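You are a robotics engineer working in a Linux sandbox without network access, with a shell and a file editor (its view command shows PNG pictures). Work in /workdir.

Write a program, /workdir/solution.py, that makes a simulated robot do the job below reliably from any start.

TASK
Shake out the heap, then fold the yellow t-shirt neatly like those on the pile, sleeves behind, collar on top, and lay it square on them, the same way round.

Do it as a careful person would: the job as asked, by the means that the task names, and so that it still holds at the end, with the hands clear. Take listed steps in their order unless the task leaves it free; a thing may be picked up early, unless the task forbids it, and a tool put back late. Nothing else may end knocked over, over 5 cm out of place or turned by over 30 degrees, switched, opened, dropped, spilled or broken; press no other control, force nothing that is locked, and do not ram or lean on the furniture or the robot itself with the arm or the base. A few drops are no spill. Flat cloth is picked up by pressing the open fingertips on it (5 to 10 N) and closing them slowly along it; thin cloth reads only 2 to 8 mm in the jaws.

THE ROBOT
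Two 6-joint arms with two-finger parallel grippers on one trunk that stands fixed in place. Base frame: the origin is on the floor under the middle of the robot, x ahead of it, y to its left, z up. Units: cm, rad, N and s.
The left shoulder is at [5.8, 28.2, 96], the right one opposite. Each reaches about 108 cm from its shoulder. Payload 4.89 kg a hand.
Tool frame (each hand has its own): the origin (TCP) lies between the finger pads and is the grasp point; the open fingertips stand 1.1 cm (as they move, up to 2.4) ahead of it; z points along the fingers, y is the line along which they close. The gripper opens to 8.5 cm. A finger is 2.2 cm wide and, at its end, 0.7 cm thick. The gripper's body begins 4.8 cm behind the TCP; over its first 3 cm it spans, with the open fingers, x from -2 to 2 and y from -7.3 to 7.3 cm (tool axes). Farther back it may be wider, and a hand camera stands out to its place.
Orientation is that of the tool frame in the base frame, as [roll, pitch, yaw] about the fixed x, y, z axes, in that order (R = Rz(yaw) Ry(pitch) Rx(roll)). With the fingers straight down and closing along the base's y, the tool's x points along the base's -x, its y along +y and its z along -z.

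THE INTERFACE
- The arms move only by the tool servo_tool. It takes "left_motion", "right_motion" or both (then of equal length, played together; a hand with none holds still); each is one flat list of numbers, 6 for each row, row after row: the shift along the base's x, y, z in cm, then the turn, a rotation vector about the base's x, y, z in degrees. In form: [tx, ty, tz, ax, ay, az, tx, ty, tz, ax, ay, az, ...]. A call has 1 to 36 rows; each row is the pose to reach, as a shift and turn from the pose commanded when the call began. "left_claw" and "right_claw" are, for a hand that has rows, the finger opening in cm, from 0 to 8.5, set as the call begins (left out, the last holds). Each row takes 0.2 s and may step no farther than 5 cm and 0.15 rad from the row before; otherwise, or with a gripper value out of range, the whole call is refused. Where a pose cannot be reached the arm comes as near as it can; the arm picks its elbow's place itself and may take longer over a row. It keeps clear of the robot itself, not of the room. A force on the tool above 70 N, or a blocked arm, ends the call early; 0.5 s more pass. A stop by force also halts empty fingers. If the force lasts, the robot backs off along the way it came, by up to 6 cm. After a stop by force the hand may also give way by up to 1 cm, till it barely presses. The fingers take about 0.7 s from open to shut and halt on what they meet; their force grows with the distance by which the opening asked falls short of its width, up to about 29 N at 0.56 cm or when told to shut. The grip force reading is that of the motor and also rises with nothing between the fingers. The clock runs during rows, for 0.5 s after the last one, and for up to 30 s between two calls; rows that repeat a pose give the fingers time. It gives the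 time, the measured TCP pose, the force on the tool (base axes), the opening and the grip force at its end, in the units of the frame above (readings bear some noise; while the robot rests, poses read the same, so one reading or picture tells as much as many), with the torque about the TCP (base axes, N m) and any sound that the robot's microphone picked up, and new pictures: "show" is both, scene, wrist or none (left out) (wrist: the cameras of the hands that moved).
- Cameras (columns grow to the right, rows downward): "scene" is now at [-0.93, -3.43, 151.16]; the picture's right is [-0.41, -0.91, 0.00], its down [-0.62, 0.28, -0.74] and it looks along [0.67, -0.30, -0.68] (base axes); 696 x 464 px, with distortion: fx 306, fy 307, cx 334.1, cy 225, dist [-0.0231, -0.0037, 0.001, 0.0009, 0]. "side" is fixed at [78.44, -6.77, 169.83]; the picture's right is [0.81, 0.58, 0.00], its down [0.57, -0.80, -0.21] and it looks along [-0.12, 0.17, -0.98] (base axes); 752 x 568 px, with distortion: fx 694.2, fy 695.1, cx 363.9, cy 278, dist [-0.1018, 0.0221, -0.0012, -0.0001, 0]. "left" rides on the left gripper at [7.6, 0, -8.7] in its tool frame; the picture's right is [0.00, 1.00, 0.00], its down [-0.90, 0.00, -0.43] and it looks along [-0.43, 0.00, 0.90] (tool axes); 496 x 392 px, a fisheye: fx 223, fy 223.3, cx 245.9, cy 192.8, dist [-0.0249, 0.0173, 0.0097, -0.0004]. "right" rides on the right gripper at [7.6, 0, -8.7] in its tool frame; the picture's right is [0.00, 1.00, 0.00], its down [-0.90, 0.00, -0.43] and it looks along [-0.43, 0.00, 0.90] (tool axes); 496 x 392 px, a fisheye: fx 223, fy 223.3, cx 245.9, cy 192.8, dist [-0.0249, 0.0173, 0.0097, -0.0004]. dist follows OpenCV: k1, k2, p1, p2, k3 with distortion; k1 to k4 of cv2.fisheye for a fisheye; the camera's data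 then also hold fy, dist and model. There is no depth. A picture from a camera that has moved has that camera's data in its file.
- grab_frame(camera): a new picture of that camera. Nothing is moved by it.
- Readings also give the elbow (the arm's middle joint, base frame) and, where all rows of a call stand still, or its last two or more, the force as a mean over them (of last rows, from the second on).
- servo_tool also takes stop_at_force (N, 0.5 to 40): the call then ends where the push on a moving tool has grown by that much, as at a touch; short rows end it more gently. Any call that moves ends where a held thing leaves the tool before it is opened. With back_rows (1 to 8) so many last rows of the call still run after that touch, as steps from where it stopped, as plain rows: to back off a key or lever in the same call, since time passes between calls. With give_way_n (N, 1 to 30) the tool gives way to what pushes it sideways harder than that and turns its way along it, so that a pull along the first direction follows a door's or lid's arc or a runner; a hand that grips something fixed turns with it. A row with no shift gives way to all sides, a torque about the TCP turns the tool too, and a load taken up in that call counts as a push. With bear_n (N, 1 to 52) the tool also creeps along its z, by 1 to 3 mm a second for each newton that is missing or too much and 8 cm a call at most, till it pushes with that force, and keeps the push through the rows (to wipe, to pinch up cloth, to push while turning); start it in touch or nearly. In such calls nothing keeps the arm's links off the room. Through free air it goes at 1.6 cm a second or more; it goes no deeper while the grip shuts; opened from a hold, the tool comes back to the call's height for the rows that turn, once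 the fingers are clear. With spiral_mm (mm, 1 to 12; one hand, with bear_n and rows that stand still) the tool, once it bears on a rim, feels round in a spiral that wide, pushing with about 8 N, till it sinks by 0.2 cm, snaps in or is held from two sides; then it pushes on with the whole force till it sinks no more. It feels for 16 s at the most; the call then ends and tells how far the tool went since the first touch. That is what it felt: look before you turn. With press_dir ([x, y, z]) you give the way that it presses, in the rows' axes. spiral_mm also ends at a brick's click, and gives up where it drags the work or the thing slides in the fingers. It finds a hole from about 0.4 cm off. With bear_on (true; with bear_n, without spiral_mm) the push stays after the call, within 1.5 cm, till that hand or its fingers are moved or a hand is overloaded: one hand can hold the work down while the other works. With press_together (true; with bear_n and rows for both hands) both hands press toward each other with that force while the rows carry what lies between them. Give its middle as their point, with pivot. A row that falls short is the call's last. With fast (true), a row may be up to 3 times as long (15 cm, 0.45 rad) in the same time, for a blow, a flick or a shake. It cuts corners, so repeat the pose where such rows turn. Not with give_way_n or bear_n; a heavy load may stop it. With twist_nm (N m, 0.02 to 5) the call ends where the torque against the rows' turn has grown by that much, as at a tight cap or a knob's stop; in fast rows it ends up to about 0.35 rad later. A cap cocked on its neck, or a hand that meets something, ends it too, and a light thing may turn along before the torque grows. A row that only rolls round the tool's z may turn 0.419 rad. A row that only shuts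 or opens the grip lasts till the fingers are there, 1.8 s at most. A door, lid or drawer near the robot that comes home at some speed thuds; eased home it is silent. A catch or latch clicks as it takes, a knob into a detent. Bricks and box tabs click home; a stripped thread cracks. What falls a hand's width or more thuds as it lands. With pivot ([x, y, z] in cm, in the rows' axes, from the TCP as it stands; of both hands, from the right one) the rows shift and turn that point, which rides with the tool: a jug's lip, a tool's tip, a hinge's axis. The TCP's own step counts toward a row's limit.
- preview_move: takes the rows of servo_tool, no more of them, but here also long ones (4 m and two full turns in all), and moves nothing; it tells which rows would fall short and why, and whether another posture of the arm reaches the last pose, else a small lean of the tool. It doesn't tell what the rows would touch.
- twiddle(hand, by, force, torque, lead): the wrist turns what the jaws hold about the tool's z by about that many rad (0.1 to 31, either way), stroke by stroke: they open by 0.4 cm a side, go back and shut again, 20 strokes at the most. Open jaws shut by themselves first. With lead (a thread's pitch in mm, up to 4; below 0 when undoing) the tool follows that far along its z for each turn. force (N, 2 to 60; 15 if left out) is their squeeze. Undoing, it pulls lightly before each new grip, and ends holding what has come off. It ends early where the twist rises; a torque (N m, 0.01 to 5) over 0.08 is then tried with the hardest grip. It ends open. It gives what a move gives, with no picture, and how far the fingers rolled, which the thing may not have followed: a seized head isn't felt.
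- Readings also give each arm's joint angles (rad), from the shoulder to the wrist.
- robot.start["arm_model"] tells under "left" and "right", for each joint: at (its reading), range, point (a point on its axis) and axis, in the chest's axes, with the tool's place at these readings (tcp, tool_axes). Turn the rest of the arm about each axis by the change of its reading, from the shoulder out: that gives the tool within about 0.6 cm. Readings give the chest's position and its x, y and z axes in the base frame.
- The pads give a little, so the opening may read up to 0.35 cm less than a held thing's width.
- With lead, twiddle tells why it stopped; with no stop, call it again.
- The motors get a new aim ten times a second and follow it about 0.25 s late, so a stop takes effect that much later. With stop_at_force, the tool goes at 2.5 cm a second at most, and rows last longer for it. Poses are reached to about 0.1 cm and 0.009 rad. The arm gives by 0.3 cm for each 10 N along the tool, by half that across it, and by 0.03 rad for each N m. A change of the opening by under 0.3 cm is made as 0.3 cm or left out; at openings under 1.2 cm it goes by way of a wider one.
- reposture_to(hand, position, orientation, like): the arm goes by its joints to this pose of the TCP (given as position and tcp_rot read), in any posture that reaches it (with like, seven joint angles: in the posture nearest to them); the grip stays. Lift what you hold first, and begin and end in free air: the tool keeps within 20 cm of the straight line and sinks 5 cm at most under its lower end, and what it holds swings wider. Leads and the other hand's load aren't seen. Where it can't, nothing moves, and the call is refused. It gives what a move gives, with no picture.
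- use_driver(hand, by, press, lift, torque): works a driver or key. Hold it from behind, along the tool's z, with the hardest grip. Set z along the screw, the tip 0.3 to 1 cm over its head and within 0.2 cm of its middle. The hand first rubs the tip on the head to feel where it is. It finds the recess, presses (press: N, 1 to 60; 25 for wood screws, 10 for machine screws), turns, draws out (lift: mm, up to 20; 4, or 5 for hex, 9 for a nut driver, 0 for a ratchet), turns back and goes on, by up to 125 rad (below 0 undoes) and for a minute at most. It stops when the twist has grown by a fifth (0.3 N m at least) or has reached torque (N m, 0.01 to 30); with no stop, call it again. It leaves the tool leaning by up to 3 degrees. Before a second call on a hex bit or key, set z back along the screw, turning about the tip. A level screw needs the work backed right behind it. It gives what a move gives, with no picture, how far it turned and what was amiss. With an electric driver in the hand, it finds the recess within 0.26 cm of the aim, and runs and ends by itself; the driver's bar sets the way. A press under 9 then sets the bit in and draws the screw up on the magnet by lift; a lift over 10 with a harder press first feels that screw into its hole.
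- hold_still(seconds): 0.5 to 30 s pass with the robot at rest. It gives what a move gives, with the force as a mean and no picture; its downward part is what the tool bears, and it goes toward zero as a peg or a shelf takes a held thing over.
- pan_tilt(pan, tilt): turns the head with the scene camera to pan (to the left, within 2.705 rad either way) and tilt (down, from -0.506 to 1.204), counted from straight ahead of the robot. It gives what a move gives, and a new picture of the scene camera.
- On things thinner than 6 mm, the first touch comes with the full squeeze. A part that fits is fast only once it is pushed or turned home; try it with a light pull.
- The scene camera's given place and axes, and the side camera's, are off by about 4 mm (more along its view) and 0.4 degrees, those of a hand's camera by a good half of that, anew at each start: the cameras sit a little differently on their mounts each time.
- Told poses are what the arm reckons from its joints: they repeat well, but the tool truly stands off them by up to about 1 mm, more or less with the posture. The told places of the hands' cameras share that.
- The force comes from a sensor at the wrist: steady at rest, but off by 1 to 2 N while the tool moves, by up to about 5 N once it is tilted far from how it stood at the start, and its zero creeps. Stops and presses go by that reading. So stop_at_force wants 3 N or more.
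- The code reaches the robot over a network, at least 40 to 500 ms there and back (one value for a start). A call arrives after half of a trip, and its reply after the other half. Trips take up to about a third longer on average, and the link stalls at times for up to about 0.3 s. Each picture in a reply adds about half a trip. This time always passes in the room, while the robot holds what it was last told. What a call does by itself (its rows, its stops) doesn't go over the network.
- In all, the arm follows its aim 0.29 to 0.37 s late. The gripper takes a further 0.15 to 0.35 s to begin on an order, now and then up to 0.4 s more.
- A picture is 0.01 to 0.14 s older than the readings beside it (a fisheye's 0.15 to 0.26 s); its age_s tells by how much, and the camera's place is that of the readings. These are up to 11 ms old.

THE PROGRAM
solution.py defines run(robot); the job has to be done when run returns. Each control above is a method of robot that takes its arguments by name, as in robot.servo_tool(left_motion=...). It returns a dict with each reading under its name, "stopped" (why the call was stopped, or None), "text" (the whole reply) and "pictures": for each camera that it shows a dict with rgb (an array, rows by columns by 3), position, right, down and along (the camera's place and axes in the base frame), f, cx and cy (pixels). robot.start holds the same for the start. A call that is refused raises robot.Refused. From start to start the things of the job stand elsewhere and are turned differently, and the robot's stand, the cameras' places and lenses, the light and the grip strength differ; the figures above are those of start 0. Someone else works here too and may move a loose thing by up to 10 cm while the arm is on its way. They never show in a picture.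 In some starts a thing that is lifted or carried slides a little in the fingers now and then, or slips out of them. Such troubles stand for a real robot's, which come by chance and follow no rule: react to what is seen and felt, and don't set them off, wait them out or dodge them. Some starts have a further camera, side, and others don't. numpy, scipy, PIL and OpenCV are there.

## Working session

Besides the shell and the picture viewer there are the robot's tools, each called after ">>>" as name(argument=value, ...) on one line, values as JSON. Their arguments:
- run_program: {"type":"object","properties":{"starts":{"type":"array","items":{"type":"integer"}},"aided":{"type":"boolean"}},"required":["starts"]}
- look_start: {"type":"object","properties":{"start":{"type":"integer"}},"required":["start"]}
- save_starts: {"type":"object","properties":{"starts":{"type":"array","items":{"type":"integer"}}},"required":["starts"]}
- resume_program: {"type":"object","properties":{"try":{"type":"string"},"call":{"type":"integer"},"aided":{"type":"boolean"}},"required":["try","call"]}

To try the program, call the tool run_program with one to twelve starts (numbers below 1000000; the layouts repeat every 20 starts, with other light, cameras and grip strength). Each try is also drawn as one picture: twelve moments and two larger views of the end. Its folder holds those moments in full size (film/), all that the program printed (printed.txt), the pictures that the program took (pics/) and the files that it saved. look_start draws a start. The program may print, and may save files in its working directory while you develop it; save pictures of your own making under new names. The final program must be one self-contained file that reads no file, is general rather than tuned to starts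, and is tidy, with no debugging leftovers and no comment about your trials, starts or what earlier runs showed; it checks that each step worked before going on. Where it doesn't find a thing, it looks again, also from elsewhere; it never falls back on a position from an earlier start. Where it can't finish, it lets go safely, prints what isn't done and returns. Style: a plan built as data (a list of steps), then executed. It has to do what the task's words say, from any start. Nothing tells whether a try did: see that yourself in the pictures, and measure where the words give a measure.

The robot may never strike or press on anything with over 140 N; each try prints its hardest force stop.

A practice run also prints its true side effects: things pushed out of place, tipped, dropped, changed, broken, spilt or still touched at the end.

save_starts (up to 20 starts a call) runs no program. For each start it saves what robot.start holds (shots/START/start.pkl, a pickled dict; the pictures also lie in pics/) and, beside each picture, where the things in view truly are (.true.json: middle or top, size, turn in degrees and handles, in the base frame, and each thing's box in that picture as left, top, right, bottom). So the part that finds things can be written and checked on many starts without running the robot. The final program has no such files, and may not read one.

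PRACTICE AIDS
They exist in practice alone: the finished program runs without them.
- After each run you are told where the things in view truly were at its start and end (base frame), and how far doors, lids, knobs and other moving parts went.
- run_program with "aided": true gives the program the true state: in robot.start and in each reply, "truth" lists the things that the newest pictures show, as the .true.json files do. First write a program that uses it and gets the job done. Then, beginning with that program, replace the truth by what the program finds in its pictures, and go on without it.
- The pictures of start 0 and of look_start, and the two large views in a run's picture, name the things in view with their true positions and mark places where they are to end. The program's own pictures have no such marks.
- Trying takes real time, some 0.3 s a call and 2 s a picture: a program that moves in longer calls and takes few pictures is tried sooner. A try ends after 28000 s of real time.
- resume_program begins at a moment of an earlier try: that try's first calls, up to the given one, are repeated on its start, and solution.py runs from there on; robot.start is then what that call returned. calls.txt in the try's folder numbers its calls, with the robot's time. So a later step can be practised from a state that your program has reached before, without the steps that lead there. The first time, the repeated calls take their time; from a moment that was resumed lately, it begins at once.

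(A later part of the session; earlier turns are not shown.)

```bash
cd /workdir; cat src/a_head.py src/b_arm.py
```

```text
"""Shakes out a t-shirt, folds it and lays it on the pile of folded ones.

The shirt is spread face up, each side is tucked under along a line from hem to
shoulder, and the strip is lifted by its middle, so that the hem falls behind the
chest, and laid on the pile. After each move a hand's camera shows how it lies.

Lengths are in cm and angles in degrees, in the base frame. A hand's pose is
[x, y, z, yaw, tilt x, tilt y]: the fingers point down and close across the
heading `yaw`, and then the whole hand leans so that they point toward `tilt`.
"""
import heapq
import itertools
from contextlib import suppress
from dataclasses import dataclass, replace

import cv2
import numpy as np
from scipy import ndimage, optimize
from scipy.spatial.transform import Rotation

HANDS = ("left", "right")


class Setback(Exception):
    """A step did not work; another look may find a way on."""


def heading(degrees):
    angle = np.radians(degrees)
    return np.stack([np.cos(angle), np.sin(angle)], -1)


def bearing(vector):
    vector = np.asarray(vector)
    return np.degrees(np.arctan2(vector[..., 1], vector[..., 0]))


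def wrap(degrees, period=360.0):
    return (degrees + period / 2) % period - period / 2


def length(vector):
    return np.linalg.norm(vector, axis=-1)


def unit(vector):
    return vector / (length(vector)[..., None] + 1e-9)


def across(vector):
    """The vector turned a quarter to the left."""
    return np.stack([-vector[..., 1], vector[..., 0]], -1)


def lattice(*ranges):
    """All combinations of some values, one in each row."""
    return np.stack(np.meshgrid(*ranges, indexing="ij"), -1).reshape(-1, len(ranges))


def at_height(points, height):
    return np.concatenate([points, np.full(np.shape(points)[:-1] + (1,), height)], -1)


def spaced(polygon, gap, closed=True):
    """Points evenly along a polygon's edges."""
    corners = np.vstack([polygon, polygon[:1]]) if closed else np.asarray(polygon)
    run = np.concatenate([[0], np.cumsum(length(np.diff(corners, axis=0)))])
    marks = np.linspace(0, run[-1], max(int(run[-1] / gap), 3), endpoint=not closed)
    return np.stack([np.interp(marks, run, corners[:, k]) for k in range(2)], 1)


def box(size):
    return np.array([(-1, -1), (1, -1), (1, 1), (-1, 1)]) * np.asarray(size) / 2


class Frame:
    """Axes on the table: the second runs along a heading, the first to the right of that."""

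    def __init__(self, origin, yaw):
        self.origin, self.yaw = np.asarray(origin, float), float(yaw)
        self.axes = np.array([-across(heading(yaw)), heading(yaw)])

    def out(self, points):
        return self.origin + np.asarray(points, float) @ self.axes

    def into(self, points):
        return (points - self.origin) @ self.axes.T


# ---------------------------------------------------------------- the arms

UPPER_ARM, FOREARM, WRIST_LINK, HAND_LENGTH = 42.5, 39.2, 10.0, 24.2
SHOULDER_OFFSET, WRIST_OFFSET = 13.8, 13.3
LEAST_SPAN, LEAST_RADIUS = 14.0, 25.5
LEANS = np.array(sorted(np.arange(-30.0, 86.0, 3.0), key=abs))


def tool_axes(poses):
    way, tilt = heading(poses[..., 3]), poses[..., 4:]
    angle, axis = np.radians(length(tilt))[..., None], at_height(-across(unit(tilt)), 0.0)
    upright = at_height(-way, 0.0), at_height(across(way), 0.0), at_height(0 * way, -1.0)
    return [v * np.cos(angle) + np.cross(axis, v) * np.sin(angle)
            + axis * (axis * v).sum(-1, keepdims=True) * (1 - np.cos(angle)) for v in upright]


class Arm:
    """Where an arm's links are for a pose of its hand, with the elbow up."""

    def __init__(self, start, hand):
        self.side = 1.0 if hand == "left" else -1.0
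        self.base = np.add(start["arm_model"][hand]["point"][0], start["chest position"])

    def azimuth(self, point):
        return bearing(np.asarray(point)[..., :2] - self.base[:2])

    def reach(self, points, height, most_lean):
        """How far inside the arm's reach points at a height are, if the hand may lean outward."""
        lean = np.radians(np.linspace(0, most_lean, 12))
        rise = height - self.base[2] + HAND_LENGTH * np.cos(lean) - WRIST_LINK * np.sin(lean)
        wrist = np.sqrt(np.maximum((UPPER_ARM + FOREARM - 1) ** 2 - rise ** 2, 0)) + WRIST_LINK * np.cos(lean)
        farthest = (np.hypot(wrist, WRIST_OFFSET) + HAND_LENGTH * np.sin(lean)).max()
        radius = length(points - self.base[:2])
        return np.minimum(farthest - radius, radius - LEAST_RADIUS - 2)

    def wrist(self, poses):
        """The wrist's two joints, the arm's plane, and the reach that is left."""
        x, _, z = tool_axes(poses)
        outer = poses[..., :3] - HAND_LENGTH * z
        radius = np.maximum(length((outer - self.base)[..., :2]), WRIST_OFFSET + 1)
        turn = self.azimuth(outer) + self.side * np.degrees(np.arcsin(WRIST_OFFSET / radius))
        normal = at_height(across(heading(turn)), 0.0)
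        link = np.cross(z, normal)
        bend = length(link)
        link = unit(link)
        inner = outer - WRIST_LINK * link
        span = length(inner + self.side * WRIST_OFFSET * normal - self.base)
        spare = np.minimum.reduce([
            UPPER_ARM + FOREARM - 0.8 - span, span - LEAST_SPAN, radius - LEAST_RADIUS, 40 * (bend - 0.5),
            150 * ((x * -link).sum(-1) + 0.96), 88 - length(poses[..., 4:])])
        return outer, inner, normal, spare

    def least_lean(self, poses, spare=1.0):
        """The poses, leaning as much more, outward or inward, as it takes to reach them."""
        poses = np.array(poses, float)
        flat = poses.reshape(-1, 6)
        short = self.wrist(flat)[3] < spare
        trials = np.repeat(flat[short, None], len(LEANS), 1)
        trials[..., 4:] += LEANS[:, None] * heading(self.azimuth(trials))
        flat[short] = trials[np.arange(len(trials)), np.argmax(np.minimum(self.wrist(trials)[3], spare), 1)]
        return poses

    def balls(self, poses):
        """Spheres that cover the arm: their centres and radii."""
        x, y, z = tool_axes(poses)
        outer, inner, normal, _ = self.wrist(poses)
        inward = -self.side * normal
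        hinge = inner - WRIST_OFFSET * inward
        span = np.minimum(length(hinge - self.base), UPPER_ARM + FOREARM)[..., None]
        way = unit(hinge - self.base)
        along = (span ** 2 + UPPER_ARM ** 2 - FOREARM ** 2) / (2 * span)
        rise = np.sqrt(np.maximum(UPPER_ARM ** 2 - along ** 2, 0))
        elbow = self.base + along * way + rise * np.cross(way, normal)
        shoulder, knee = self.base + SHOULDER_OFFSET * inward, elbow + SHOULDER_OFFSET * inward
        tcp = poses[..., :3]
        parts = [(shoulder + (knee - shoulder) * k / 7, {0: 8.8, 7: 7.4}.get(k, 7.2)) for k in range(8)]
        parts += [(self.base + 0 * tcp, 9.0), (knee + 2 * inward, 6.2), (elbow + 6 * inward, 6.2)]
        parts += [(elbow + (hinge - elbow) * k / 7, 6.2 if k == 0 else 4.6) for k in range(8)]
        parts += [(hinge - 2 * inward, 4.5), ((hinge + inner) / 2, 4.3),
                  (inner + 0.2 * (inner - outer), 4.6), ((inner + outer) / 2, 4.3)]
        parts += [(tcp - back * z, 4.6) for back in (26, 20, 15)] + [(tcp - 10 * z, 3.9)]
        parts += [(tcp - 15 * z - 4 * x, 2.6), (tcp - 9.8 * z + 8.1 * x, 3.2)]
        parts += [(tcp - 6.5 * z + side * 4.7 * y, 2.5) for side in (1, -1)]
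        parts += [(tcp - 1.0 * z + side * 1.5 * y, 1.3) for side in (1, -1)]
        return np.stack([p for p, _ in parts], -2), np.array([r for _, r in parts])


@dataclass
class Room:
    """The table, the wall behind it, the pile on its board and whatever else lies about."""
    height: float
    front: float
    back: float
    right: float
    left: float
    board: Frame
    board_size: np.ndarray
    pile_top: float
    clutter: np.ndarray

    def off_pile(self, points):
        out = abs(self.board.into(points[..., :2])) - self.board_size / 2
        return length(np.maximum(out, 0)) + np.minimum(out.max(-1), 0)

    def off_things(self, points):
        gaps = [length(points - thing) - 3.0 for thing in self.clutter]
        return np.minimum.reduce([self.off_pile(points), *gaps])

    def inside(self, points):
        x, y = points[..., 0], points[..., 1]
        return np.minimum.reduce([x - self.front, self.back - x, y - self.right, self.left - y])

    def onto_table(self, points):
        return np.clip(points, [self.front + 2.5, self.right + 1.5], [self.back - 1.5, self.left - 1.5])

    def clearance(self, centres, radii):
        above, beside = centres[..., 2] - self.pile_top - 1.0, self.off_pile(centres) - 0.8
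        pile = np.where(beside > 0, np.hypot(beside, np.maximum(above, 0)), above)
        gaps = np.minimum.reduce([centres[..., 2] - self.height, self.back - 2 - centres[..., 0], pile])
        return (gaps - radii).min(-1)


def by_hand(keys):
    return {hand: [key[hand] for key in keys] for hand in keys[0]}


class Body:
    """Both arms: builds paths, checks them and plays them on the robot."""

    def __init__(self, robot):
        self.robot, self.state = robot, robot.start
        self.arms = {hand: Arm(robot.start, hand) for hand in HANDS}
        self.room = None

    def call(self, name, **arguments):
        try:
            reply = getattr(self.robot, name)(**arguments)
        except self.robot.Refused as refusal:
            raise Setback(f"the robot refused: {refusal}") from None
        if "left_position" in reply:
            self.state = reply
        return reply

    def turn(self, hand):
        return Rotation.from_euler("xyz", self.state[hand + "_tcp_rot"])

    def pose(self, hand):
        _, y, z = self.turn(hand).as_matrix().T
        place = self.state[hand + "_position"]
        tilt = np.degrees(np.arccos(np.clip(-z[2], -1, 1))) * unit(z[:2])
        y = Rotation.from_rotvec([*across(tilt), 0], degrees=True).apply(y)
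        azimuth = self.arms[hand].azimuth(place)
        return np.array([*place, azimuth + wrap(bearing(y) - 90 - azimuth), *tilt])

    def poses(self, hands=HANDS):
        return {hand: self.pose(hand) for hand in hands}

    def width(self, hand):
        return self.state[hand + "_width"]

    def options(self, hand, point, yaw, stiff, level):
        """The best poses at a point that are in reach and clear of the room, and their costs.

        `stiff` is how many degrees of lean one degree off the yaw is worth. With `level`
        both fingertips stay at the same height."""
        arm = self.arms[hand]
        if level:
            twist, lean = lattice(np.arange(-90, 91, 7.5), np.arange(-25, 46, 5.0)).T
            tilt = lean[:, None] * heading(yaw + twist)
        else:
            twist, lean, way = lattice(np.arange(-90, 91, 30.0), np.arange(0, 86, 6.0), np.arange(0, 360, 30.0)).T
            twist, lean, way = (values[(lean > 0) | (way == 0)] for values in (twist, lean, way))
            tilt = lean[:, None] * heading(arm.azimuth(point) + way)
        trials = np.column_stack([np.tile(point, (len(tilt), 1)), yaw + twist, tilt])
        reach = arm.wrist(trials)[3] - 1e3 * (abs(trials[:, 3] - arm.azimuth(point)) > 165)
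        cost = stiff * abs(twist) + abs(lean) + 25 * np.maximum(1.0 - reach, 0) + 1e3 * (reach < 0)
        order = np.argsort(cost)[:48]
        trials, cost = trials[order], cost[order]
        if self.room is not None:
            gaps = self.room.clearance(*arm.balls(trials))
            cost += (gaps < 0) * (500 - 50 * gaps)
        order = np.argsort(cost)
        return trials[order], cost[order]

    def stances(self, points, yaws, stiff=2.0, level=False):
        """The best poses for one or both hands that keep the arms off each other."""
        choices = {hand: self.options(hand, point, yaws[hand], stiff, level) for hand, point in points.items()}
        poses = {hand: trials[0] for hand, (trials, _) in choices.items()}
        if len(poses) == 1 or self.apart(poses["left"], poses["right"]) > 0.5:
            return poses
        (lefts, left_cost), (rights, right_cost) = choices["left"], choices["right"]
        gaps = self.apart(lefts[:, None], rights[None])
        cost = left_cost[:, None] + right_cost + 60 * np.maximum(0.5 - gaps, 0)
        i, j = np.unravel_index(cost.argmin(), cost.shape)
        return {"left": lefts[i], "right": rights[j]}

    def apart(self, left, right):
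        """The room that poses of the two hands leave between the arms."""
        (a, a_radii), (b, b_radii) = self.arms["left"].balls(left), self.arms["right"].balls(right)
        square = (a * a).sum(-1)[..., None] + (b * b).sum(-1)[..., None, :] - 2 * a @ np.swapaxes(b, -1, -2)
        return (np.sqrt(np.maximum(square, 0)) - a_radii[:, None] - b_radii).min((-2, -1)) - 2.5

    def route(self, keys, begin=None, step=4.7, swing=7.8):
        """Rows through key poses (a list for each hand), at most a step apart."""
        begin = begin or self.poses()
        hands = list(keys)
        knots = np.stack([np.array([begin[hand], *keys[hand]], float) for hand in hands], 1)
        shares = np.linspace(0, 1, 9)[1:, None, None]
        fine = np.concatenate([knots[:1]] + [a + (b - a) * shares for a, b in zip(knots, knots[1:])])
        for i, hand in enumerate(hands):
            fine[1:-1, i] = self.arms[hand].least_lean(fine[1:-1, i], 0.3)
        change = np.diff(fine, axis=0)
        turned = abs(change[..., 3]) + length(change[..., 4:])
        need = np.maximum(length(change[..., :3]) / step, turned / swing).max(1).reshape(-1, 8) + 1e-6
        need *= (np.ceil(need.sum(1) - 0.02).clip(1) / need.sum(1))[:, None]
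        clock = np.concatenate([[0], np.cumsum(need)])
        ticks = np.arange(1, round(clock[-1]) + 1)
        return {hand: np.stack([np.interp(ticks, clock, fine[:, i, k]) for k in range(6)], 1)
                for i, hand in enumerate(hands)}

    def margin(self, rows, begin=None, caution=0.0):
        """The least room that is left along the rows: below zero they cannot be played."""
        begin = begin or self.poses()
        gaps = [0.7 * (self.apart(*(rows.get(hand, begin[hand][None]) for hand in HANDS)).min() - caution)]
        for hand, poses in rows.items():
            gaps.append(self.arms[hand].wrist(poses)[3].min())
            if self.room is not None:
                gaps.append(self.room.clearance(*self.arms[hand].balls(poses)).min())
        return min(gaps)

    def course_margin(self, keys):
        """The margin along key poses from the first on, with a hand that has none parked."""
        begin = {**{hand: self.parked(hand) for hand in HANDS}, **keys[0]}
        return self.margin(self.route(by_hand(keys), begin, step=7.0, swing=15.0), begin)

    def play(self, rows, show=None, **options):
        count = len(next(iter(rows.values())))
        for first in range(0, count, 36):
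            for hand, poses in rows.items():
                poses = poses[first:first + 36]
                turns = Rotation.from_matrix(np.stack(tool_axes(poses), -1)) * self.turn(hand).inv()
                shifts = poses[:, :3] - self.state[hand + "_position"]
                options[hand + "_motion"] = np.hstack([shifts, turns.as_rotvec(degrees=True)]).ravel().tolist()
            if show and first + 36 >= count:
                options["show"] = show
            reply = self.call("servo_tool", **options)
            if reply["stopped"]:
                break
            if any(length(self.pose(hand)[:3] - poses[:first + 36][-1, :3]) > 2.0 for hand, poses in rows.items()):
                raise Setback("a move fell short")
        return reply

    def go(self, keys, step=4.7, claw=None, rest=0, **options):
        """Moves through key poses (each for one or both hands); a setback if the hands don't arrive."""
        rows = self.route(by_hand(keys), step=step)
        rows = {hand: np.vstack([poses] + [poses[-1]] * rest) for hand, poses in rows.items()}
        if claw is not None:
            options.update({hand + "_claw": claw for hand in rows})
        reply = self.play(rows, **options)
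        if reply["stopped"]:
            raise Setback("a move was stopped: " + reply["stopped"])
        return reply

    def nudge(self, hands, shift=(0.0, 0.0), rows=1, claw=None, **options):
        """Shifts hands a little along the table, or holds them still."""
        for hand in hands:
            options[hand + "_motion"] = [float(value) for k in range(1, rows + 1)
                                         for value in (*np.multiply(shift, k / rows), 0, 0, 0, 0)]
            if claw is not None:
                options[hand + "_claw"] = claw
        return self.call("servo_tool", **options)

    def above(self, poses, rise):
        return {hand: self.arms[hand].least_lean(pose + [0, 0, rise, 0, 0, 0]) for hand, pose in poses.items()}

    def parked(self, hand):
        yaw = 35.0 if hand == "left" else -5.0
        return np.array([*(self.arms[hand].base[:2] + 52 * heading(yaw)), 108.0, yaw, 0.0, 0.0])

    def stations(self, hand, begin, goal):
        """Where an empty hand may pass: over its start, over its goal, and at places to its own side."""
        arm, floor = self.arms[hand], self.room.height + 14 if self.room is not None else 0.0
        ends = [np.array([*pose[:2], max(pose[2], floor), *pose[3:]]) for pose in (begin, goal)]
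        asides = [[*(pose[:2] + 20 * arm.side * across(heading(arm.azimuth(pose)))), pose[2] + 8, pose[3], 0, 0]
                  for pose in ends]
        return arm.least_lean([*ends, self.parked(hand), *asides])

    def way_to(self, goals, caution):
        """Key poses that take both hands to their goals by the shortest clear way."""
        begin = self.poses()
        stations = [self.stations(hand, begin[hand], goals[hand]) for hand in HANDS]
        rows = [np.maximum(length(gaps[..., :3]) / 4.7, length(gaps[..., 3:]) / 7.8)
                for gaps in (poses[:, None] - poses for poses in stations)]

        def key(node):
            return {hand: poses[k] for hand, poses, k in zip(HANDS, stations, node)}

        def time(a, b):
            return 1 + max(rows[0][a[0], b[0]], rows[1][a[1], b[1]])

        def squeeze_between(a, b):
            margin = self.margin(self.route(by_hand([key(b)]), key(a)), key(a), caution)
            given = [self.margin({}, key(end), caution) for end in {a, b} & {(0, 0), goal}]
            return max(min([0.0, *given]) - margin - 0.2, 0)

        nodes, goal = set(itertools.product(range(len(stations[0])), repeat=2)), (1, 1)
        queue = [(0.0, 0.0, [(0, 0)], 0.0)]
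        while True:
            guess, cost, path, squeeze = heapq.heappop(queue)
            if path[-1] not in nodes:
                continue
            if squeeze < 0:
                squeeze = squeeze_between(*path[-2:])
                heapq.heappush(queue, (guess + 60 * squeeze, cost + 60 * squeeze, path, squeeze))
            elif squeeze > 1.5 + caution:
                raise Setback("there is no clear way for the arms")
            elif path[-1] == goal:
                break
            else:
                nodes.remove(path[-1])
                for node in nodes:
                    reached = cost + time(path[-1], node)
                    heapq.heappush(queue, (reached + time(node, goal) - (node == goal), reached, path + [node], -1.0))
        keys = [begin]
        for poses in (*map(key, path), goals):
            if max(abs(poses[hand] - keys[-1][hand]).max() for hand in HANDS) > 0.3:
                keys.append(poses)
        return keys[1:] or [goals]

    def part(self):
        """Moves the arms a little off each other."""
        shifts = np.pad(lattice([-6, 0, 6], [-6, 0, 6], [1.5, 5]), ((0, 0), (0, 3)))
        trials, cramped = [], []
        for hand, arm in self.arms.items():
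            trials.append(arm.least_lean(self.pose(hand) + shifts))
            gaps = [arm.wrist(trials[-1])[3]] + [room.clearance(*arm.balls(trials[-1])) for room in [self.room] if room]
            cramped.append(-np.min(gaps, 0).clip(None, 0))
        merit = self.apart(trials[0][:, None], trials[1][None]) - 20 * np.add.outer(*cramped)
        best = np.unravel_index(merit.argmax(), merit.shape)
        with suppress(Setback):
            self.go([{hand: poses[k] for hand, poses, k in zip(HANDS, trials, best)}])

    def transit(self, goals, **options):
        """Takes the hands to their goals, by a wider way if the first is blocked; one that has no goal parks."""
        goals = {hand: goals.get(hand, self.parked(hand)) for hand in HANDS}
        for caution in (0.0, 3.0):
            with suppress(Setback):
                return self.go(self.way_to(goals, caution), **options)
            self.part()
        raise Setback("there is no clear way for the arms")
```

```bash
cd /workdir; cat src/c_cam.py src/d_fit.py src/e_see.py
```

```text
# ---------------------------------------------------------------- the cameras

def lens(offsets):
    """Where a fisheye shows offsets (right, down, along), in radians from its middle."""
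    radius = length(offsets[..., :2])
    return unit(offsets[..., :2]) * np.arctan2(radius, offsets[..., 2])[..., None]


def in_view(angles, opening=8.5):
    """How far directions are from the rim of a hand camera's picture and from the gripper in it."""
    side, down = abs(angles[..., 0]), angles[..., 1]
    inner = 0.038 * opening - 0.04
    finger = np.maximum.reduce([0.04 + 0.008 * opening - down, inner - side,
                                np.minimum(side - inner - 0.15 - 1.2 * down, 0.3 - down)])
    return np.minimum.reduce([1.06 - length(angles), down + 0.85, 0.53 - down, finger])


def project(picture, points):
    """Pixel places of points in a hand camera's picture, and whether it shows them."""
    angles = lens((points - picture["position"]) @ np.array([picture[axis] for axis in ("right", "down", "along")]).T)
    square = (angles ** 2).sum(-1, keepdims=True)
    bent = angles * np.polyval([*picture["dist"][::-1], 1.0], square)
    pixels = bent * [picture["f"], picture["fy"]] + [picture["cx"], picture["cy"]]
    framed = ((pixels >= 1) & (pixels <= np.subtract(picture["rgb"].shape[1::-1], 2))).all(-1)
    return pixels, framed & (in_view(angles, picture["opening"]) > 0)


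class Grid:
    """A square of a level plane, as seen from above: x runs up the rows and y to the left."""

    def __init__(self, centre, half, scale):
        self.scale, self.size = scale, int(2 * half * scale)
        self.corner = np.asarray(centre[:2], float) + half
        steps = np.arange(self.size) / scale
        self.points = self.corner - np.stack(np.meshgrid(steps, steps, indexing="ij"), -1)

    def cells(self, points):
        return (self.corner - points) * self.scale

    def at(self, image, points):
        cells = np.moveaxis(self.cells(np.asarray(points, float)), -1, 0)
        return ndimage.map_coordinates(image, cells.reshape(2, -1), order=1, mode="nearest").reshape(cells.shape[1:])

    def view(self, picture, height):
        """The picture laid on the plane at a height, and the cells that it shows."""
        pixels, seen = project(picture, at_height(self.points, height))
        pixels = pixels.astype(np.float32)
        return cv2.remap(picture["rgb"], pixels[..., 0], pixels[..., 1], cv2.INTER_CUBIC).astype(np.float32), seen

    def fill(self, points):
        """The cells within the convex hull of points."""
        mask = np.zeros((self.size, self.size), np.uint8)
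        hull = cv2.convexHull(np.round(self.cells(points)[:, ::-1] * 16).astype(np.int32))
        return cv2.fillConvexPoly(mask, hull, 1, shift=4) > 0

    def outline(self, mask):
        contours = cv2.findContours(mask.astype(np.uint8), cv2.RETR_EXTERNAL, cv2.CHAIN_APPROX_NONE)[0]
        return self.corner - max(contours, key=len)[:, 0, ::-1] / self.scale

    def depth(self, mask):
        """Distance from the mask's edge: above zero inside it, below zero outside."""
        inner, outer = (cv2.distanceTransform(m.astype(np.uint8), cv2.DIST_L2, 5) for m in (mask, ~mask))
        return np.where(mask, inner - 0.5, 0.5 - outer) / self.scale

    def area(self, mask):
        return mask.sum() / self.scale ** 2

    def opened(self, mask, radius):
        """The mask without the parts that are too narrow for a disc."""
        core = self.depth(mask) > radius
        return mask & (self.depth(core) >= -radius) if core.any() else core

    def pieces(self, mask, least):
        """The mask's connected parts of at least an area, the largest first."""
        labels, count = ndimage.label(mask)
        sizes = np.bincount(labels.ravel(), minlength=count + 1)[1:] / self.scale ** 2
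        return [labels == k + 1 for k in np.argsort(-sizes) if sizes[k] >= least]


def tints(image):
    """For each cell, the logarithms of red and blue against green, and that of green."""
    red, green, blue = np.moveaxis(np.log(cv2.GaussianBlur(image, (0, 0), 0.7).clip(0) + 4), -1, 0)
    return np.dstack([red - green, blue - green, green])


class Sight:
    """A picture laid on a level plane, and what is yellow or blue in it."""

    def __init__(self, grid, picture, height):
        self.grid, self.picture, self.height = grid, picture, height
        self.image, self.seen = grid.view(picture, height)
        self.tint = tints(self.image)
        self.red, self.blue, self.light = np.moveaxis(self.tint - picture["ground"], -1, 0)
        glare = np.clip((self.image[..., 1] - 170) / 60, 0, 1)
        self.yellow = self.seen & (self.blue < 0.12 * glare - 0.32) & (self.red < 0.33) & (self.light > -1.7)
        self.azure = self.seen & (self.blue - self.red > 0.55) & (self.light > -1.2)

    def shadow_of(self, polygon, top):
        """The cells that a block on the plane covers in this view."""
        eye = self.picture["position"]
        cast = eye[:2] + (polygon - eye[:2]) * (eye[2] - self.height) / (eye[2] - top)
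        return self.grid.fill(np.vstack([polygon, cast]))


def ground_tint(picture):
    """The tint of the table: the commonest one of the warm, fairly light parts of a picture."""
    tint = tints(picture["rgb"].astype(np.float32))[::3, ::3].reshape(-1, 3)
    warmth = tint[:, 0] - tint[:, 1]
    wood = (warmth > 0.12) & (tint[:, 1] > -0.45) & (tint[:, 2] > np.percentile(tint[:, 2], 55))
    return np.median(tint[wood] if wood.sum() > 200 else tint, 0)


def rectangle(points, yaw):
    """The smallest rectangle round points: its frame, turned as near as can be to a heading, and size."""
    angle = cv2.minAreaRect(points.astype(np.float32))[2]
    frame = Frame([0, 0], yaw + wrap(angle - yaw, 90))
    low, high = frame.into(points).min(0), frame.into(points).max(0)
    return Frame(frame.out((low + high) / 2), frame.yaw), high - low


# ---------------------------------------------------------------- the shape of a t-shirt

# Half the outline of a t-shirt that lies flat: across from its middle, and up from its hem.
PATTERN = np.array([(0, 0), (17.6, 0), (17.6, 28.8), (21, 27.6), (26.3, 36.3), (14.6, 43.6), (6.5, 46.8),
                    (5.8, 47.8), (3, 46.3), (0, 45.9)])
HALF_WIDTH, SHIRT_LENGTH = PATTERN[1, 0], PATTERN[:, 1].max()
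CHEST = 22.0   # from the print's middle to the collar's tips
SIDES = (1, -1)


def mirrored(points):
    return np.vstack([points, np.asarray(points)[::-1] * [-1, 1]])


def refine(misses, guesses, scales):
    fits = [optimize.least_squares(lambda step: misses(guess + step * scales), np.ones(len(scales)), loss="cauchy",
                                   f_scale=0.6, diff_step=0.05, max_nfev=20) for guess in np.subtract(guesses, scales)]
    best = int(np.argmin([fit.cost for fit in fits]))
    return guesses[best] + (fits[best].x - 1) * scales, fits[best].fun


def find_print(sight, within):
    """The middle of the print within a mask, and the heading from its dark part to its red one."""
    grid = sight.grid
    ink = ndimage.binary_opening(within & sight.seen & ~sight.yellow, iterations=2)
    around = sight.yellow & (grid.depth(ink) > -2.5)
    if not around.any():
        return None, None
    dark = (sight.red < 0.2) & (sight.blue > -0.17) & (sight.light < np.median(sight.light[around]) - 0.35)
    reds, darks = grid.pieces(ink & (sight.red > 0.33), 4), grid.pieces(ink & dark, 12)
    if not reds and not darks:
        return None, None
    middles = [grid.points[pieces[0]].mean(0) for pieces in (reds, darks) if pieces]
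    whole = len(middles) == 2 and 4 < length(middles[0] - middles[1]) < 10
    return np.mean(middles, 0), bearing(middles[0] - middles[1]) if whole else None


class Shirt:
    """How the shirt lies on the table, as far as a picture tells."""

    def __init__(self, sight, mask):
        self.sight, self.grid, self.mask = sight, sight.grid, mask
        self.depth, self.area = self.grid.depth(mask), self.grid.area(mask)
        self.outline = spaced(self.grid.outline(mask), 0.5)
        self.centre = self.grid.points[mask].mean(0)
        self.print, self.print_yaw = find_print(sight, mask)
        self.skirt, self.skirt_miss = self.fit_skirt() if self.area > 850 else (None, np.inf)
        self.front, self.size = self.fit_front() if self.print_yaw is not None else (None, 0.0)

    def within(self, points):
        return self.grid.at(self.depth, points)

    def inset(self, point, distance):
        """A place a little inside a point of the outline, and the heading into the cloth there."""
        near = self.mask & (length(self.grid.points - point) < 4.5)
        inward = unit(self.grid.points[near].mean(0) - point)
        return point + distance * inward, bearing(inward)

    def tips(self):
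        """The middles and areas of the narrow ends that stick out of a heap."""
        narrow = ndimage.binary_opening(self.mask & ~self.grid.opened(self.mask, 2.6), iterations=2)
        return [(self.grid.points[piece].mean(0), self.grid.area(piece)) for piece in self.grid.pieces(narrow, 0.4)]

    def corners(self):
        """The two points of the outline that are farthest apart, and the one farthest from their line."""
        gaps = length(self.outline[:, None] - self.outline)
        first, second = self.outline[list(np.unravel_index(gaps.argmax(), gaps.shape))]
        return first, second, self.outline[abs((self.outline - first) @ across(second - first)).argmax()]

    def extent(self, frame, places, axis):
        """Where the cloth begins and ends along one axis of a frame, at places on the other."""
        steps = np.arange(-32.0, 56.0, 0.2)
        points = np.stack(np.broadcast_arrays(steps, np.reshape(places, (-1, 1)))[::1 - 2 * axis], -1)
        cloth = self.within(frame.out(points)) > 0
        return steps[cloth.argmax(1)] * cloth.any(1), steps[::-1][cloth[:, ::-1].argmax(1)] * cloth.any(1)

    def fit_skirt(self):
        """The frame in which the hem and the sides next to it lie open, if they do, and how far they are off it."""
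        edges = mirrored(spaced([(0.5, 0), (HALF_WIDTH, 0), (HALF_WIDTH, 20)], 1.5, False))
        bare = mirrored(spaced([(0.5, -3), (HALF_WIDTH + 3, -3), (HALF_WIDTH + 3, 18)], 3.0, False))
        inner = lattice(np.arange(-13, 14, 6.5), np.arange(4, 23, 6.0))
        shifts = lattice(np.arange(-6, 7, 2.0), np.arange(-28, -11, 2.0))[:, None]
        trials = []
        for yaw in np.arange(0, 360, 6.0):
            frame = Frame(self.centre, yaw)
            on, off, under = (self.within(frame.out(part + shifts)) for part in (edges, bare, inner))
            cost = abs(on).clip(0, 3).mean(1) + (off + 1).clip(0, 3).mean(1) + (1 - under).clip(0, 3).mean(1)
            if self.print is not None:
                cost += 0.15 * abs(frame.into(self.print)[0] - shifts[:, 0, 0])
            if self.print_yaw is not None:
                cost += abs(wrap(yaw - self.print_yaw)) > 50
            trials.append((cost.min(), *frame.out(shifts[cost.argmin(), 0]), yaw))
        pose, misses = refine(lambda pose: self.within(Frame(pose[:2], pose[2]).out(edges)),
                              np.array([min(trials)[1:]]), np.array([1, 1, 3]))
        miss = abs(misses).clip(0, 4).mean()
        frame = Frame(pose[:2], pose[2])
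        corners = frame.into(self.hem_corners(frame))
        square = corners[0, 0] - corners[1, 0] < 36.5 and abs(corners[:, 1] - 1).max() < 3.0
        return frame if square and miss < (1.4 if self.area > 1420 else 1.12) else None, miss

    def hem_corners(self, frame):
        aside, up = frame.into(self.outline).T
        return self.outline[[np.argmax(side * aside - 1.1 * up) for side in SIDES]]

    def fit_front(self):
        """If the shirt lies face up at full length: its frame, from print, collar and hem, and that length."""
        hem = spaced([(-7.5, 0), (7.5, 0)], 1.0, False)
        collar = mirrored(spaced([(8.0, 46.2), *PATTERN[6:]], 0.7, False)) - [0, SHIRT_LENGTH]
        sides = lattice([-HALF_WIDTH, HALF_WIDTH], [3, 6, 9, 12])

        def misses(pose):
            frame, (size, hem_skew, collar_skew) = Frame(pose[:2], pose[2]), pose[3:]
            edges = np.vstack([hem + hem[:, ::-1] * hem_skew, collar + collar[:, :1] * [0, collar_skew] + [0, size]])
            priors = [2 * frame.into(self.print)[0], 5 * hem_skew, 8 * collar_skew]
            return np.concatenate([self.within(frame.out(edges)), priors, self.within(frame.out(sides)).clip(-2.5, 2.5)])

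        guesses = []
        for turn in (-8, 0, 8):
            frame = Frame(self.print, self.print_yaw + turn)
            low, high = (np.median(ends) for ends in self.extent(frame, [-2, 0, 2], 1))
            guesses.append([*frame.out([0, low]), frame.yaw, high - low + 1.8, 0, 0])
        pose, miss = refine(misses, np.array(guesses), np.array([1, 1, 2, 1, 0.05, 0.05]))
        frame, size = Frame(pose[:2], pose[2]), pose[3]
        whole = abs(size - SHIRT_LENGTH + 0.6) < 4.2 and abs(size - frame.into(self.print)[1] - CHEST) < 2.0
        flat = abs(miss[:-len(sides)]).mean() < 0.5 and abs(pose[4:]).max() < 0.22
        return (frame, size) if whole and flat else (None, 0.0)

    def edge(self, side):
        """A side's edge as a line (its distance from the middle at hem and collar), and its greatest bulge."""
        levels = np.linspace(2.5, self.size - 5.5, 40)
        distances = side * self.extent(self.front, levels, 0)[int(side > 0)]
        line = np.polyfit(levels, distances, 1)
        return np.polyval(line, [0, self.size]), abs(distances - np.polyval(line, levels)).max()

# ---------------------------------------------------------------- looking

USUAL_TABLE = 75.0
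LOOKOUTS = ((52, 25), (48, -12), (48, 65), (72, 20))


def find_board(sights):
    """The points of the blue board that lies under something yellow."""
    grid = sights[0].grid
    azure, yellow = (np.any([getattr(sight, colour) for sight in sights], 0) for colour in ("azure", "yellow"))
    rims = [azure & (grid.depth(piece) > -5) for piece in grid.pieces(yellow, 80)]
    rim = max(rims, key=np.sum, default=azure & False)
    pieces = grid.pieces(rim, 3)
    return grid.points[np.any(pieces, 0)] if pieces and grid.area(rim) > 15 else None


def find_level(pictures, grid, heights, chosen):
    """The height at which two pictures agree best on the cells that `chosen` picks from each."""
    def likeness(height):
        sights = [Sight(grid, picture, height) for picture in pictures]
        cells = ndimage.binary_erosion(chosen(sights[0]) & chosen(sights[1]), iterations=3)
        a, b = ((sight.tint - cv2.GaussianBlur(sight.tint, (0, 0), 2.0))[cells] * [1, 1, 0.5] for sight in sights)
        return (a * b).sum() / np.sqrt((a * a).sum() * (b * b).sum() + 1e-9)

    rough = max(heights, key=likeness)
    return max(rough + np.arange(-0.8, 0.9, 0.2), key=likeness)


def find_edge(sights, start, way, stretch):
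    """How far from a point the table goes on in a direction, judged along a stretch across it."""
    steps = np.arange(0.0, 100.0, 0.5)
    lines = start + steps[:, None, None] * way + np.arange(*stretch, 1.0)[:, None] * across(way)
    strength, known = np.zeros(len(steps)), np.zeros(len(steps), bool)
    for sight in sights:
        grid = sight.grid
        plain = grid.at(grid.depth(sight.seen & ~sight.yellow & ~sight.azure), lines) > 2
        change = np.dstack([grid.at(layer, lines + way) - grid.at(layer, lines - way)
                            for layer in (sight.red, sight.blue, 0.3 * sight.light)])
        for k in np.flatnonzero(plain.sum(1) >= 20):
            along = length(ndimage.uniform_filter1d(change[k, plain[k]], 5, axis=0))
            strength[k], known[k] = max(strength[k], np.percentile(along, 30)), True
    found = np.flatnonzero(strength > 0.075)
    if len(found):
        return steps[found[0] + strength[found[0]:found[0] + 5].argmax()]
    return steps[known].max() if known.any() else 0.0


def survey(pictures, centre):
    """The room, from two pictures of one camera on either side of the pile and one of the other."""
    def bare(sight):
        return sight.seen & (sight.grid.depth(sight.yellow | sight.azure) < -1.5)

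    def cloth(sight):
        return sight.seen & (sight.grid.depth(sight.yellow) > -2.5) & (length(sight.grid.points - centre) < 17)

    height = find_level(pictures[:2], Grid(centre, 48, 1.5), USUAL_TABLE + np.arange(-12, 12.5, 1.0), bare)
    points = find_board([Sight(Grid(centre, 36, 4), picture, height + 0.7) for picture in pictures[:2]])
    if points is None:
        raise Setback("the pile is not to be seen")
    board, size = rectangle(points, 0.0)
    centre = board.origin
    top = find_level(pictures[:2], Grid(centre, 20, 3), height + np.arange(1.0, 16.0, 0.8), cloth)
    grid = Grid(centre + [20, 25], 95, 2)
    sights = [Sight(grid, picture, height) for picture in pictures]
    rim = size.max() / 2
    front, back, right, left = (
        centre[axis] + sign * (rim + find_edge(sights, centre + sign * rim * way, sign * way, stretch))
        for axis, sign, way, stretch in ((0, -1, heading(0), (-45, 25)), (0, 1, heading(0), (-25, 45)),
                                         (1, -1, heading(90), (-12, 50)), (1, 1, heading(90), (-50, 12))))
    room = Room(height, front, back, right, left, board, size, top + 1.2, np.zeros((0, 2)))
    odd = np.any([sight.seen & ((sight.blue - sight.red > 0.35) | (sight.light < -1.0))
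                  & (grid.depth(sight.yellow) < -6) for sight in sights[:2]], 0)
    odd &= (room.inside(grid.points) > 3) & (room.off_pile(grid.points) > 4)
    for piece in grid.pieces(ndimage.binary_closing(odd, iterations=4), 12):
        room.clutter = np.vstack([room.clutter, spaced(grid.outline(piece), 4.0)])
    return room, sights


@dataclass
class Top:
    """The top of the pile, in the board's frame."""
    bounds: np.ndarray   # its lowest and its highest coordinates
    bulk: np.ndarray     # the same for its edges without what sticks out
    mark: np.ndarray     # where its print is, if that shows


class Eyes:
    """Takes the hands' cameras to where they see something."""

    def __init__(self, body):
        self.body = body
        self.mounts = {}
        for hand in HANDS:
            picture, back = body.state["pictures"][hand], body.turn(hand).inv()
            self.mounts[hand] = (back.apply(picture["position"] - np.array(body.state[hand + "_position"])),
                                 back.apply([picture[axis] for axis in ("right", "down", "along")]))

    def picture(self, hand):
        """The picture of a hand's camera that came with the last reply."""
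        picture = self.body.state["pictures"][hand]
        return dict(picture, opening=self.body.width(hand), ground=ground_tint(picture))

    def from_above(self, places):
        """Pictures from hands that hang high over places on the table."""
        goals = {hand: self.body.arms[hand].least_lean([*place, USUAL_TABLE + 46, 0, 0, 0])
                 for hand, place in places.items()}
        self.body.transit(goals, claw=8.5, rest=1, show="wrist")
        return [self.picture(hand) for hand in places]

    def find_room(self):
        picture = self.picture("left")
        for lookout in (*LOOKOUTS, None):
            points = find_board([Sight(Grid(picture["position"], 70, 2), picture, USUAL_TABLE)])
            if points is not None:
                break
            if lookout is None:
                raise Setback("the pile is not to be seen")
            picture, = self.from_above({"left": lookout})
        centre = (points.min(0) + points.max(0)) / 2
        pictures = self.from_above({"left": centre + [-2, -20]})
        pictures += self.from_above({"left": centre + [12, 26], "right": centre + [10, -24]})
        self.body.room, sights = survey(pictures, centre)
        return sights

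    def look(self, points, height, distance, over=None):
        """A picture of points at a height, from as nearly over a place (or their middle) as can be."""
        body = self.body
        centre = (points.min(0) + points.max(0)) / 2 if over is None else over
        best = None
        for hand, arm in body.arms.items():
            azimuth = arm.azimuth(centre)
            out, aside, rise, yaw = lattice(np.arange(-20, 13, 4.0), [-8, 0, 8], [0, 5, 10, 15], np.arange(-90, 91, 45)).T
            places = Frame(centre, azimuth).out(np.column_stack([aside, out]))
            poses = arm.least_lean(np.column_stack([places, height + distance + rise, azimuth + yaw, 0 * places]))
            axes = np.stack(tool_axes(poses), 1)
            eyes = poses[:, :3] + self.mounts[hand][0] @ axes
            offsets = (at_height(points, height) - eyes[:, None]) @ np.swapaxes(self.mounts[hand][1] @ axes, 1, 2)
            gaps = np.minimum.reduce([arm.wrist(poses)[3], body.room.clearance(*arm.balls(poses)), body.apart(
                *(poses if other == hand else body.parked(other) for other in HANDS)) - 1])
            cost = 500 * np.maximum(0.03 - in_view(lens(offsets)).min(1), 0) + length(eyes[:, :2] - centre)
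            cost += 0.5 * rise + 0.06 * abs(yaw) + 1e3 * (gaps < 0)
            if best is None or cost.min() < best[0]:
                best = cost.min(), hand, poses[cost.argmin()]
        body.transit({best[1]: best[2]}, claw=8.5, rest=1, show="wrist")
        return self.picture(best[1])

    def cloth_in(self, sight):
        """The largest piece of yellow cloth that lies beside the pile, with its print."""
        room, grid = self.body.room, sight.grid
        pile = sight.shadow_of(room.board.out(box(room.board_size)), room.pile_top)
        pieces = grid.pieces(sight.yellow & ~pile & (room.inside(grid.points) > -12), 70)
        if not pieces:
            return None
        return ndimage.binary_fill_holes(ndimage.binary_closing(pieces[0], iterations=2))

    def pile_moved(self, picture):
        """Whether a picture shows the board outside its known place; if so it is found anew."""
        room = self.body.room
        grid = Grid(room.board.origin, 32, 4)
        off = room.off_pile(grid.points)
        if grid.area(Sight(grid, picture, room.height + 1.1).azure & (off > 1.5) & (off < 10)) < 15:
            return False
        picture = self.look(room.board.out(box(room.board_size + 16)), room.height, 42)
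        points = find_board([Sight(grid, picture, room.height + 1.1)])
        if points is not None:
            board, size = rectangle(points, room.board.yaw)
            if abs(size - room.board_size).max() < 3.0:
                room.board = board
        return True

    def find_shirt(self, outline):
        """Looks where the shirt should be, and elsewhere till the whole of it is in view.

        Gives None if there is no cloth beside the pile."""
        room, shirt = self.body.room, None
        places = [[(room.front + room.back) / 2, y] for y in np.linspace(room.right + 20, min(room.left - 20, 95), 3)]
        for attempt in range(7):
            picture = self.look(outline, room.height, 26 + 4 * min(attempt, 3))
            self.pile_moved(picture)
            grid = Grid((outline.min(0) + outline.max(0)) / 2, 48, 4)
            sight = Sight(grid, picture, room.height + 0.9)
            mask = self.cloth_in(sight)
            if mask is not None:
                shirt = Shirt(sight, mask)
                if grid.depth(np.pad(sight.seen[1:-1, 1:-1], 1))[mask].min() > 0.7:
                    break
                outline = spaced(grid.outline(grid.depth(mask) > -5), 6.0)
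            elif places:
                outline = places.pop(0) + box([60, 60])
            else:
                break
        return shirt

    def view_pile(self, rise, margin, *places):
        """Measures the pile, up to a margin round its board and at a height over its top.

        Each part is taken from the picture that was made most nearly over it."""
        room = self.body.room
        for _ in range(3):
            outline, height = room.board.out(box(room.board_size + 6)), room.pile_top + rise
            pictures = [self.look(outline, height, 26, room.board.out(place)) for place in places]
            if not self.pile_moved(pictures[-1]):
                break
        grid = Grid(room.board.origin, 30, 5)
        sights = [Sight(grid, picture, height) for picture in pictures]
        nearest = np.argmin([length(grid.points - sight.picture["position"][:2]) + 1e3 * ~sight.seen
                             for sight in sights], 0)
        yellow = np.choose(nearest, [sight.yellow for sight in sights]) & (room.off_pile(grid.points) < margin)
        pieces = [piece for piece in grid.pieces(grid.opened(yellow, 0.3), 100)
                  if room.off_pile(grid.points[piece].mean(0)) < 0]
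        if not pieces:
            raise Setback("the pile is not to be seen")
        mark, _ = find_print(sights[0], grid.fill(grid.points[pieces[0]]))
        cloth = room.board.into(grid.points[pieces[0]])
        lines = [(cloth[:, axis], np.round(cloth[:, 1 - axis])) for axis in (0, 1)]
        bulk = [[np.median([end(values[line == k]) for k in np.unique(line)]) for values, line in lines]
                for end in (np.min, np.max)]
        return Top(np.array([cloth.min(0), cloth.max(0)]), np.array(bulk), mark if mark is None else room.board.into(mark))

    def still_there(self, shirt, hand, point):
        """Whether a hand that hangs over a point sees the cloth there as it lay."""
        grid = Grid(point, 7, 3)
        sight = Sight(grid, self.picture(hand), self.body.room.height + 0.9)
        cells = sight.seen & (shirt.within(grid.points) > 1.0) & (length(grid.points - point) < 7)
        return grid.area(cells) < 6 or sight.yellow[cells].mean() > 0.55
```

```bash
cd /workdir; cat tmp/dry.py tmp/dryall.sh tmp/splay.py tmp/smoke.py; ls runs; ls runs/016 | head -30
```

```text
import os,glob,sys
os.chdir('/workdir/tmp'); exec(open('/workdir/devx.py').read())
sys.path.insert(0,'/workdir'); from fake import Fake
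class FS:
    def __init__(s,place,poly,prt):
        s.grid=g=Grid(place.out(np.mean(poly,0)),48,4)
        def fill(P):
            m=np.zeros((g.size,g.size),np.uint8); cv2.fillPoly(m,[(g.cells(place.out(P))[:,::-1]*8).astype(np.int32)],1,shift=3); return m>0
        s.mask=fill(poly); s.seen=np.ones_like(s.mask); el=lambda v,a,b: fill(np.array([0,v])+heading(np.arange(0,360,20))*[a,b])&prt
        r,d=el(29.3,2.8,1.5),el(22,5.3,2); s.yellow=s.mask&~r&~d; s.red=r*0.6; s.blue=s.yellow*-0.8; s.light=d*-0.9
def half(f): return np.array([(0,0),(f[0],0),(f[1],45.7),*PATTERN[6:]])
def draw(im,P,c,closed=True): cv2.polylines(im,[((np.array([125,100])-P)[:,::-1]*2.2*8).astype(np.int32)],closed,c,1,cv2.LINE_AA,3)
ims=[]
_tr=Body.transit
def tr(self,goals,**o):
    try: return _tr(self,goals,**o)
    except Setback as e:
        pickle.dump((k,self.poses(),goals),open('tf_%d_%d.pkl'%(k,it),'wb')); print('TF',{h:p.round().tolist() for h,p in self.poses().items()},{h:p.round().tolist() for h,p in goals.items()}); raise
Body.transit=tr
for k in eval(sys.argv[1]):
    f=Fake(k); job=Job(f); b=job.body; room=b.room=job.room=true_room(k); room.left=room.right+145; H=job.hands=Hands(b,job.eyes)
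    job.eyes.still_there=lambda *a:True; job.eyes.view_pile=lambda *r:Top(np.array([[-10,-11.5],[10.5,10.5]]),None,None); room.height=73.6; room.pile_top=78.6
    T=[t for t in f.start['truth'] if t['name']=='yellow t-shirt'][0]; c=np.array(T['centre'][:2]); tip=np.array(T['own_corners'][2][:2])
    poly=heading(np.arange(-80,261,20))*9; poly=np.vstack([poly,[(-1.4,-11.5),(1.4,-11.5)]]); fs=FS(Frame(c,bearing(c-tip)),poly,False)
    im=np.full((250,340,3),255,np.uint8); draw(im,room.board.out(box(room.board_size)),(0,0,0)); draw(im,np.array([(room.front,room.right),(room.back,room.right),(room.back,room.left),(room.front,room.left)]),(0,0,0))
    out=[]
    for it in range(7):
        sh=Shirt(fs,fs.mask); t=time.process_time()
        try: job.eyes.look(spaced(sh.outline,6.0),74,26)
        except Setback as e: out.append('LOOKFAIL '+str({h:p.round() for h,p in b.poses().items()}))
        try: n,move,way=job.choose(sh)
        except Setback as e: out.append('FAIL '+str(e)); break
        t=time.process_time()-t; job.tried[n]+=1; job.let_go=way.ends()
        keys=[way.pinches,*H.lifting(move,way),*H.laying(move,way)]
        pin=' '.join('%d/%d'%(abs(wrap(p[3]+90-move.closings[0 if len(way.pinches)==1 else int(np.argmin(length(move.points-p[:2])))],180)),length(p[4:])) for p in way.pinches.values())
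        out.append(f"{'ABCDEF'[n]}{'h' if n==2 and abs(move.marks[0,1]-move.marks[1,1])<5 else ''} {H.line(way.pinches)[1]:.0f}>{way.angle:.0f} [{pin}] L{max(length(p[4:]) for q in keys for p in q.values()):.0f}/{max(length(p[4:]) for p in keys[-1].values()):.0f} m{b.course_margin(keys):.1f} {t:.1f}s")
        try: H.make(sh,move,way)
        except Setback as e: out.append('SETBACK '+str(e))
        H.touches=[73.6]; room.height=73.6; room.pile_top=78.6
        if n==5: break
        s=np.sign(move.marks[0,0]); Fh=FOLD
        poly=[np.array([(0,-2),(8,18),(9,43),(1,41),(-7,22)]),mirrored([(17.6,0),(17.6,28),(27,33),(25,35)]),mirrored(PATTERN),np.vstack([half(Fh)*[s,1],PATTERN[::-1]*[-s,1]]),mirrored(half(Fh))][n]
        fs=FS(way.place(),poly,n>=2); draw(im,way.place().out(poly),[(200,200,200),(255,150,0),(0,170,0),(0,0,255),(255,0,255)][n])
    print(k,int(f.s['t']),' | '.join(out),flush=True); cv2.putText(im,str(k),(3,14),0,.5,(0,0,255),1); ims.append(im)
while len(ims)%5: ims.append(ims[0]*0)
cv2.imwrite('dry%s.png'%sys.argv[1][6:8].strip(',)'),np.vstack([np.hstack(ims[i:i+5]) for i in range(0,len(ims),5)]))
cd /workdir; (python3 tmp/dry.py 'range(0,10)' > tmp/d0.txt 2>&1 &  python3 tmp/dry.py 'range(10,20)' > tmp/d1.txt 2>&1; wait); cat tmp/d0.txt tmp/d1.txt | sed -E 's/ [0-9.]+s( |$)/ /g'; python3 -c "
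import cv2,numpy as np
cv2.imwrite('/workdir/tmp/dry.png',np.vstack([cv2.imread('/workdir/tmp/dry0.png'),cv2.imread('/workdir/tmp/dry10.png')]))"
# per F move: lateral places of hem corners and sleeve tips before, hanging and after; widths
import sys,glob,re,numpy as np
for f in sorted(sum([glob.glob(f'/workdir/runs/{p}_*/log.txt') for p in sys.argv[1:]],[])):
    L=open(f).read().split('\n')
    for i,l in enumerate(L):
        if not l.startswith('STEP F'): continue
        look=next(x for x in L[i::-1] if x.startswith('LOOK')); pts=np.array(eval(l.split('pts ')[1].split(' marks')[0])); marks=eval(l.split('marks ')[1].split(' pinch')[0])
        u=(pts[1]-pts[0])/np.linalg.norm(pts[1]-pts[0]); c=pts[0]-marks[0][0]*u
        ang=np.radians(float(l.split('angle ')[1].split()[0])); u2=-np.array([np.cos(ang),np.sin(ang)])
        own=[];W=[];H=None;c2=None
        for x in L[i+1:]:
            if x.startswith(('STEP','LIES','RECOVER')): last=x; break
            m=re.findall(r'\|([lr]) \[(.*?)\] \((.*?)\) F\[(.*?)\] w([\d.]+)',x)
            if len(m)==2 and float(m[0][4])<2: c2=np.mean([eval(q[1])[:2] for q in m],0); w=[float(q[4]) for q in m]
            if x.startswith('      own'):
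                P=np.array(eval(x.split('own ')[1].split(' neck')[0])+[eval(x.split('neck ')[1].split(' open')[0])])
                own.append(((P[:,:2]-c)@u if c2 is None else (P[:,:2]-c2)@u2).round(1).tolist())
        print(f.split('/')[3][:3],f.split('start')[1][:3],'edges+-',look.split('skirt')[1][6:],'marks',[m[0] for m in marks],'w',w); print('      ',own[0],'->',own[1] if len(own)>2 else '','->',own[-1]); print('      ',last[:100])
# whole dev program on the fake robot, fed with the pictures of an earlier try
import os,glob,sys
k=int(sys.argv[1]); dr=glob.glob(f'/workdir/runs/015_start{k}')[0]
os.makedirs(f'/workdir/tmp/sm/x_start{k}',exist_ok=True); os.chdir(f'/workdir/tmp/sm/x_start{k}')
if os.path.exists('log.txt'): os.remove('log.txt')
exec(open('/workdir/devx.py').read()); exec(open('/workdir/devrun.py').read())
sys.path.insert(0,'/workdir'); from fake import Fake
looks=[pickle.load(open(f,'rb')) for f in sorted(glob.glob(dr+'/*_look.pkl'))]; piles=[pickle.load(open(f,'rb')) for f in sorted(glob.glob(dr+'/*_pile.pkl'))]
def mkroom(d):
    r=dict(d['room']); r['board']=Frame(r['board']['origin'],r['board']['yaw']); return Room(**r)
def begin(self):
    self.room=self.body.room=mkroom(looks[-1]); self.hands=Hands(self.body,self.eyes); self.let_go=np.zeros((2,2)); self.hands.pinch=lambda move,poses,f:(self.body.go([poses]),self.body.nudge(poses,claw=0.0))
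    return np.array([60,20])+box([30,30])
Job.begin=begin
seq=[looks[-1],None,looks[2],looks[-1]]
def find_shirt(self,outline):
    d=seq.pop(0)
    if d is None: return None
    s=Sight(Grid(d['corner']-48,48,4),d['picture'],d['height']); return Shirt(s,self.cloth_in(s))
Eyes.find_shirt=find_shirt
Eyes.still_there=lambda *a:True
Eyes.picture=lambda self,hand: piles[1 if PH[0] else 0]['picture']
PH=[0]; _m=Job.measure_pile
def mp(self): PH[0]=0; _m(self); PH[0]=1
Job.measure_pile=mp
run(Fake(k)); print(''.join(l for l in open('log.txt') if l[0] not in '# '))
002_start0
003_start1
003_start4
003_start7
004_start24
004_start27
004_start32
004_start47
004_start51
004_start52
004_start60
004_start62
004_start65
004_start81
004_start83
004_start89
005_start100
005_start101
005_start102
005_start104
005_start106
005_start111
005_start123
005_start127
005_start132
005_start136
005_start137
005_start139
006_start111
007_start111
008_start0
008_start10
008_start12
008_start13
008_start14
008_start15
008_start17
008_start18
008_start19
008_start5
008_start8
008_start9
009_start200
009_start207
009_start221
009_start228
009_start242
009_start249
009_start263
009_start271
009_start284
009_start292
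009_start305
009_start317
010_start284
011_start284
012_start284
013_start284
014_start284
015_start400
015_start405
015_start414
015_start421
015_start426
015_start436
015_start442
015_start449
015_start458
015_start463
015_start473
015_start479
016_start513
016_start536
016_start558
016_start570
016_start589
016_start602
016_start620
016_start644
016_start666
016_start687
016_start711
016_start735ls: cannot access 'runs/016': No such file or directory
```

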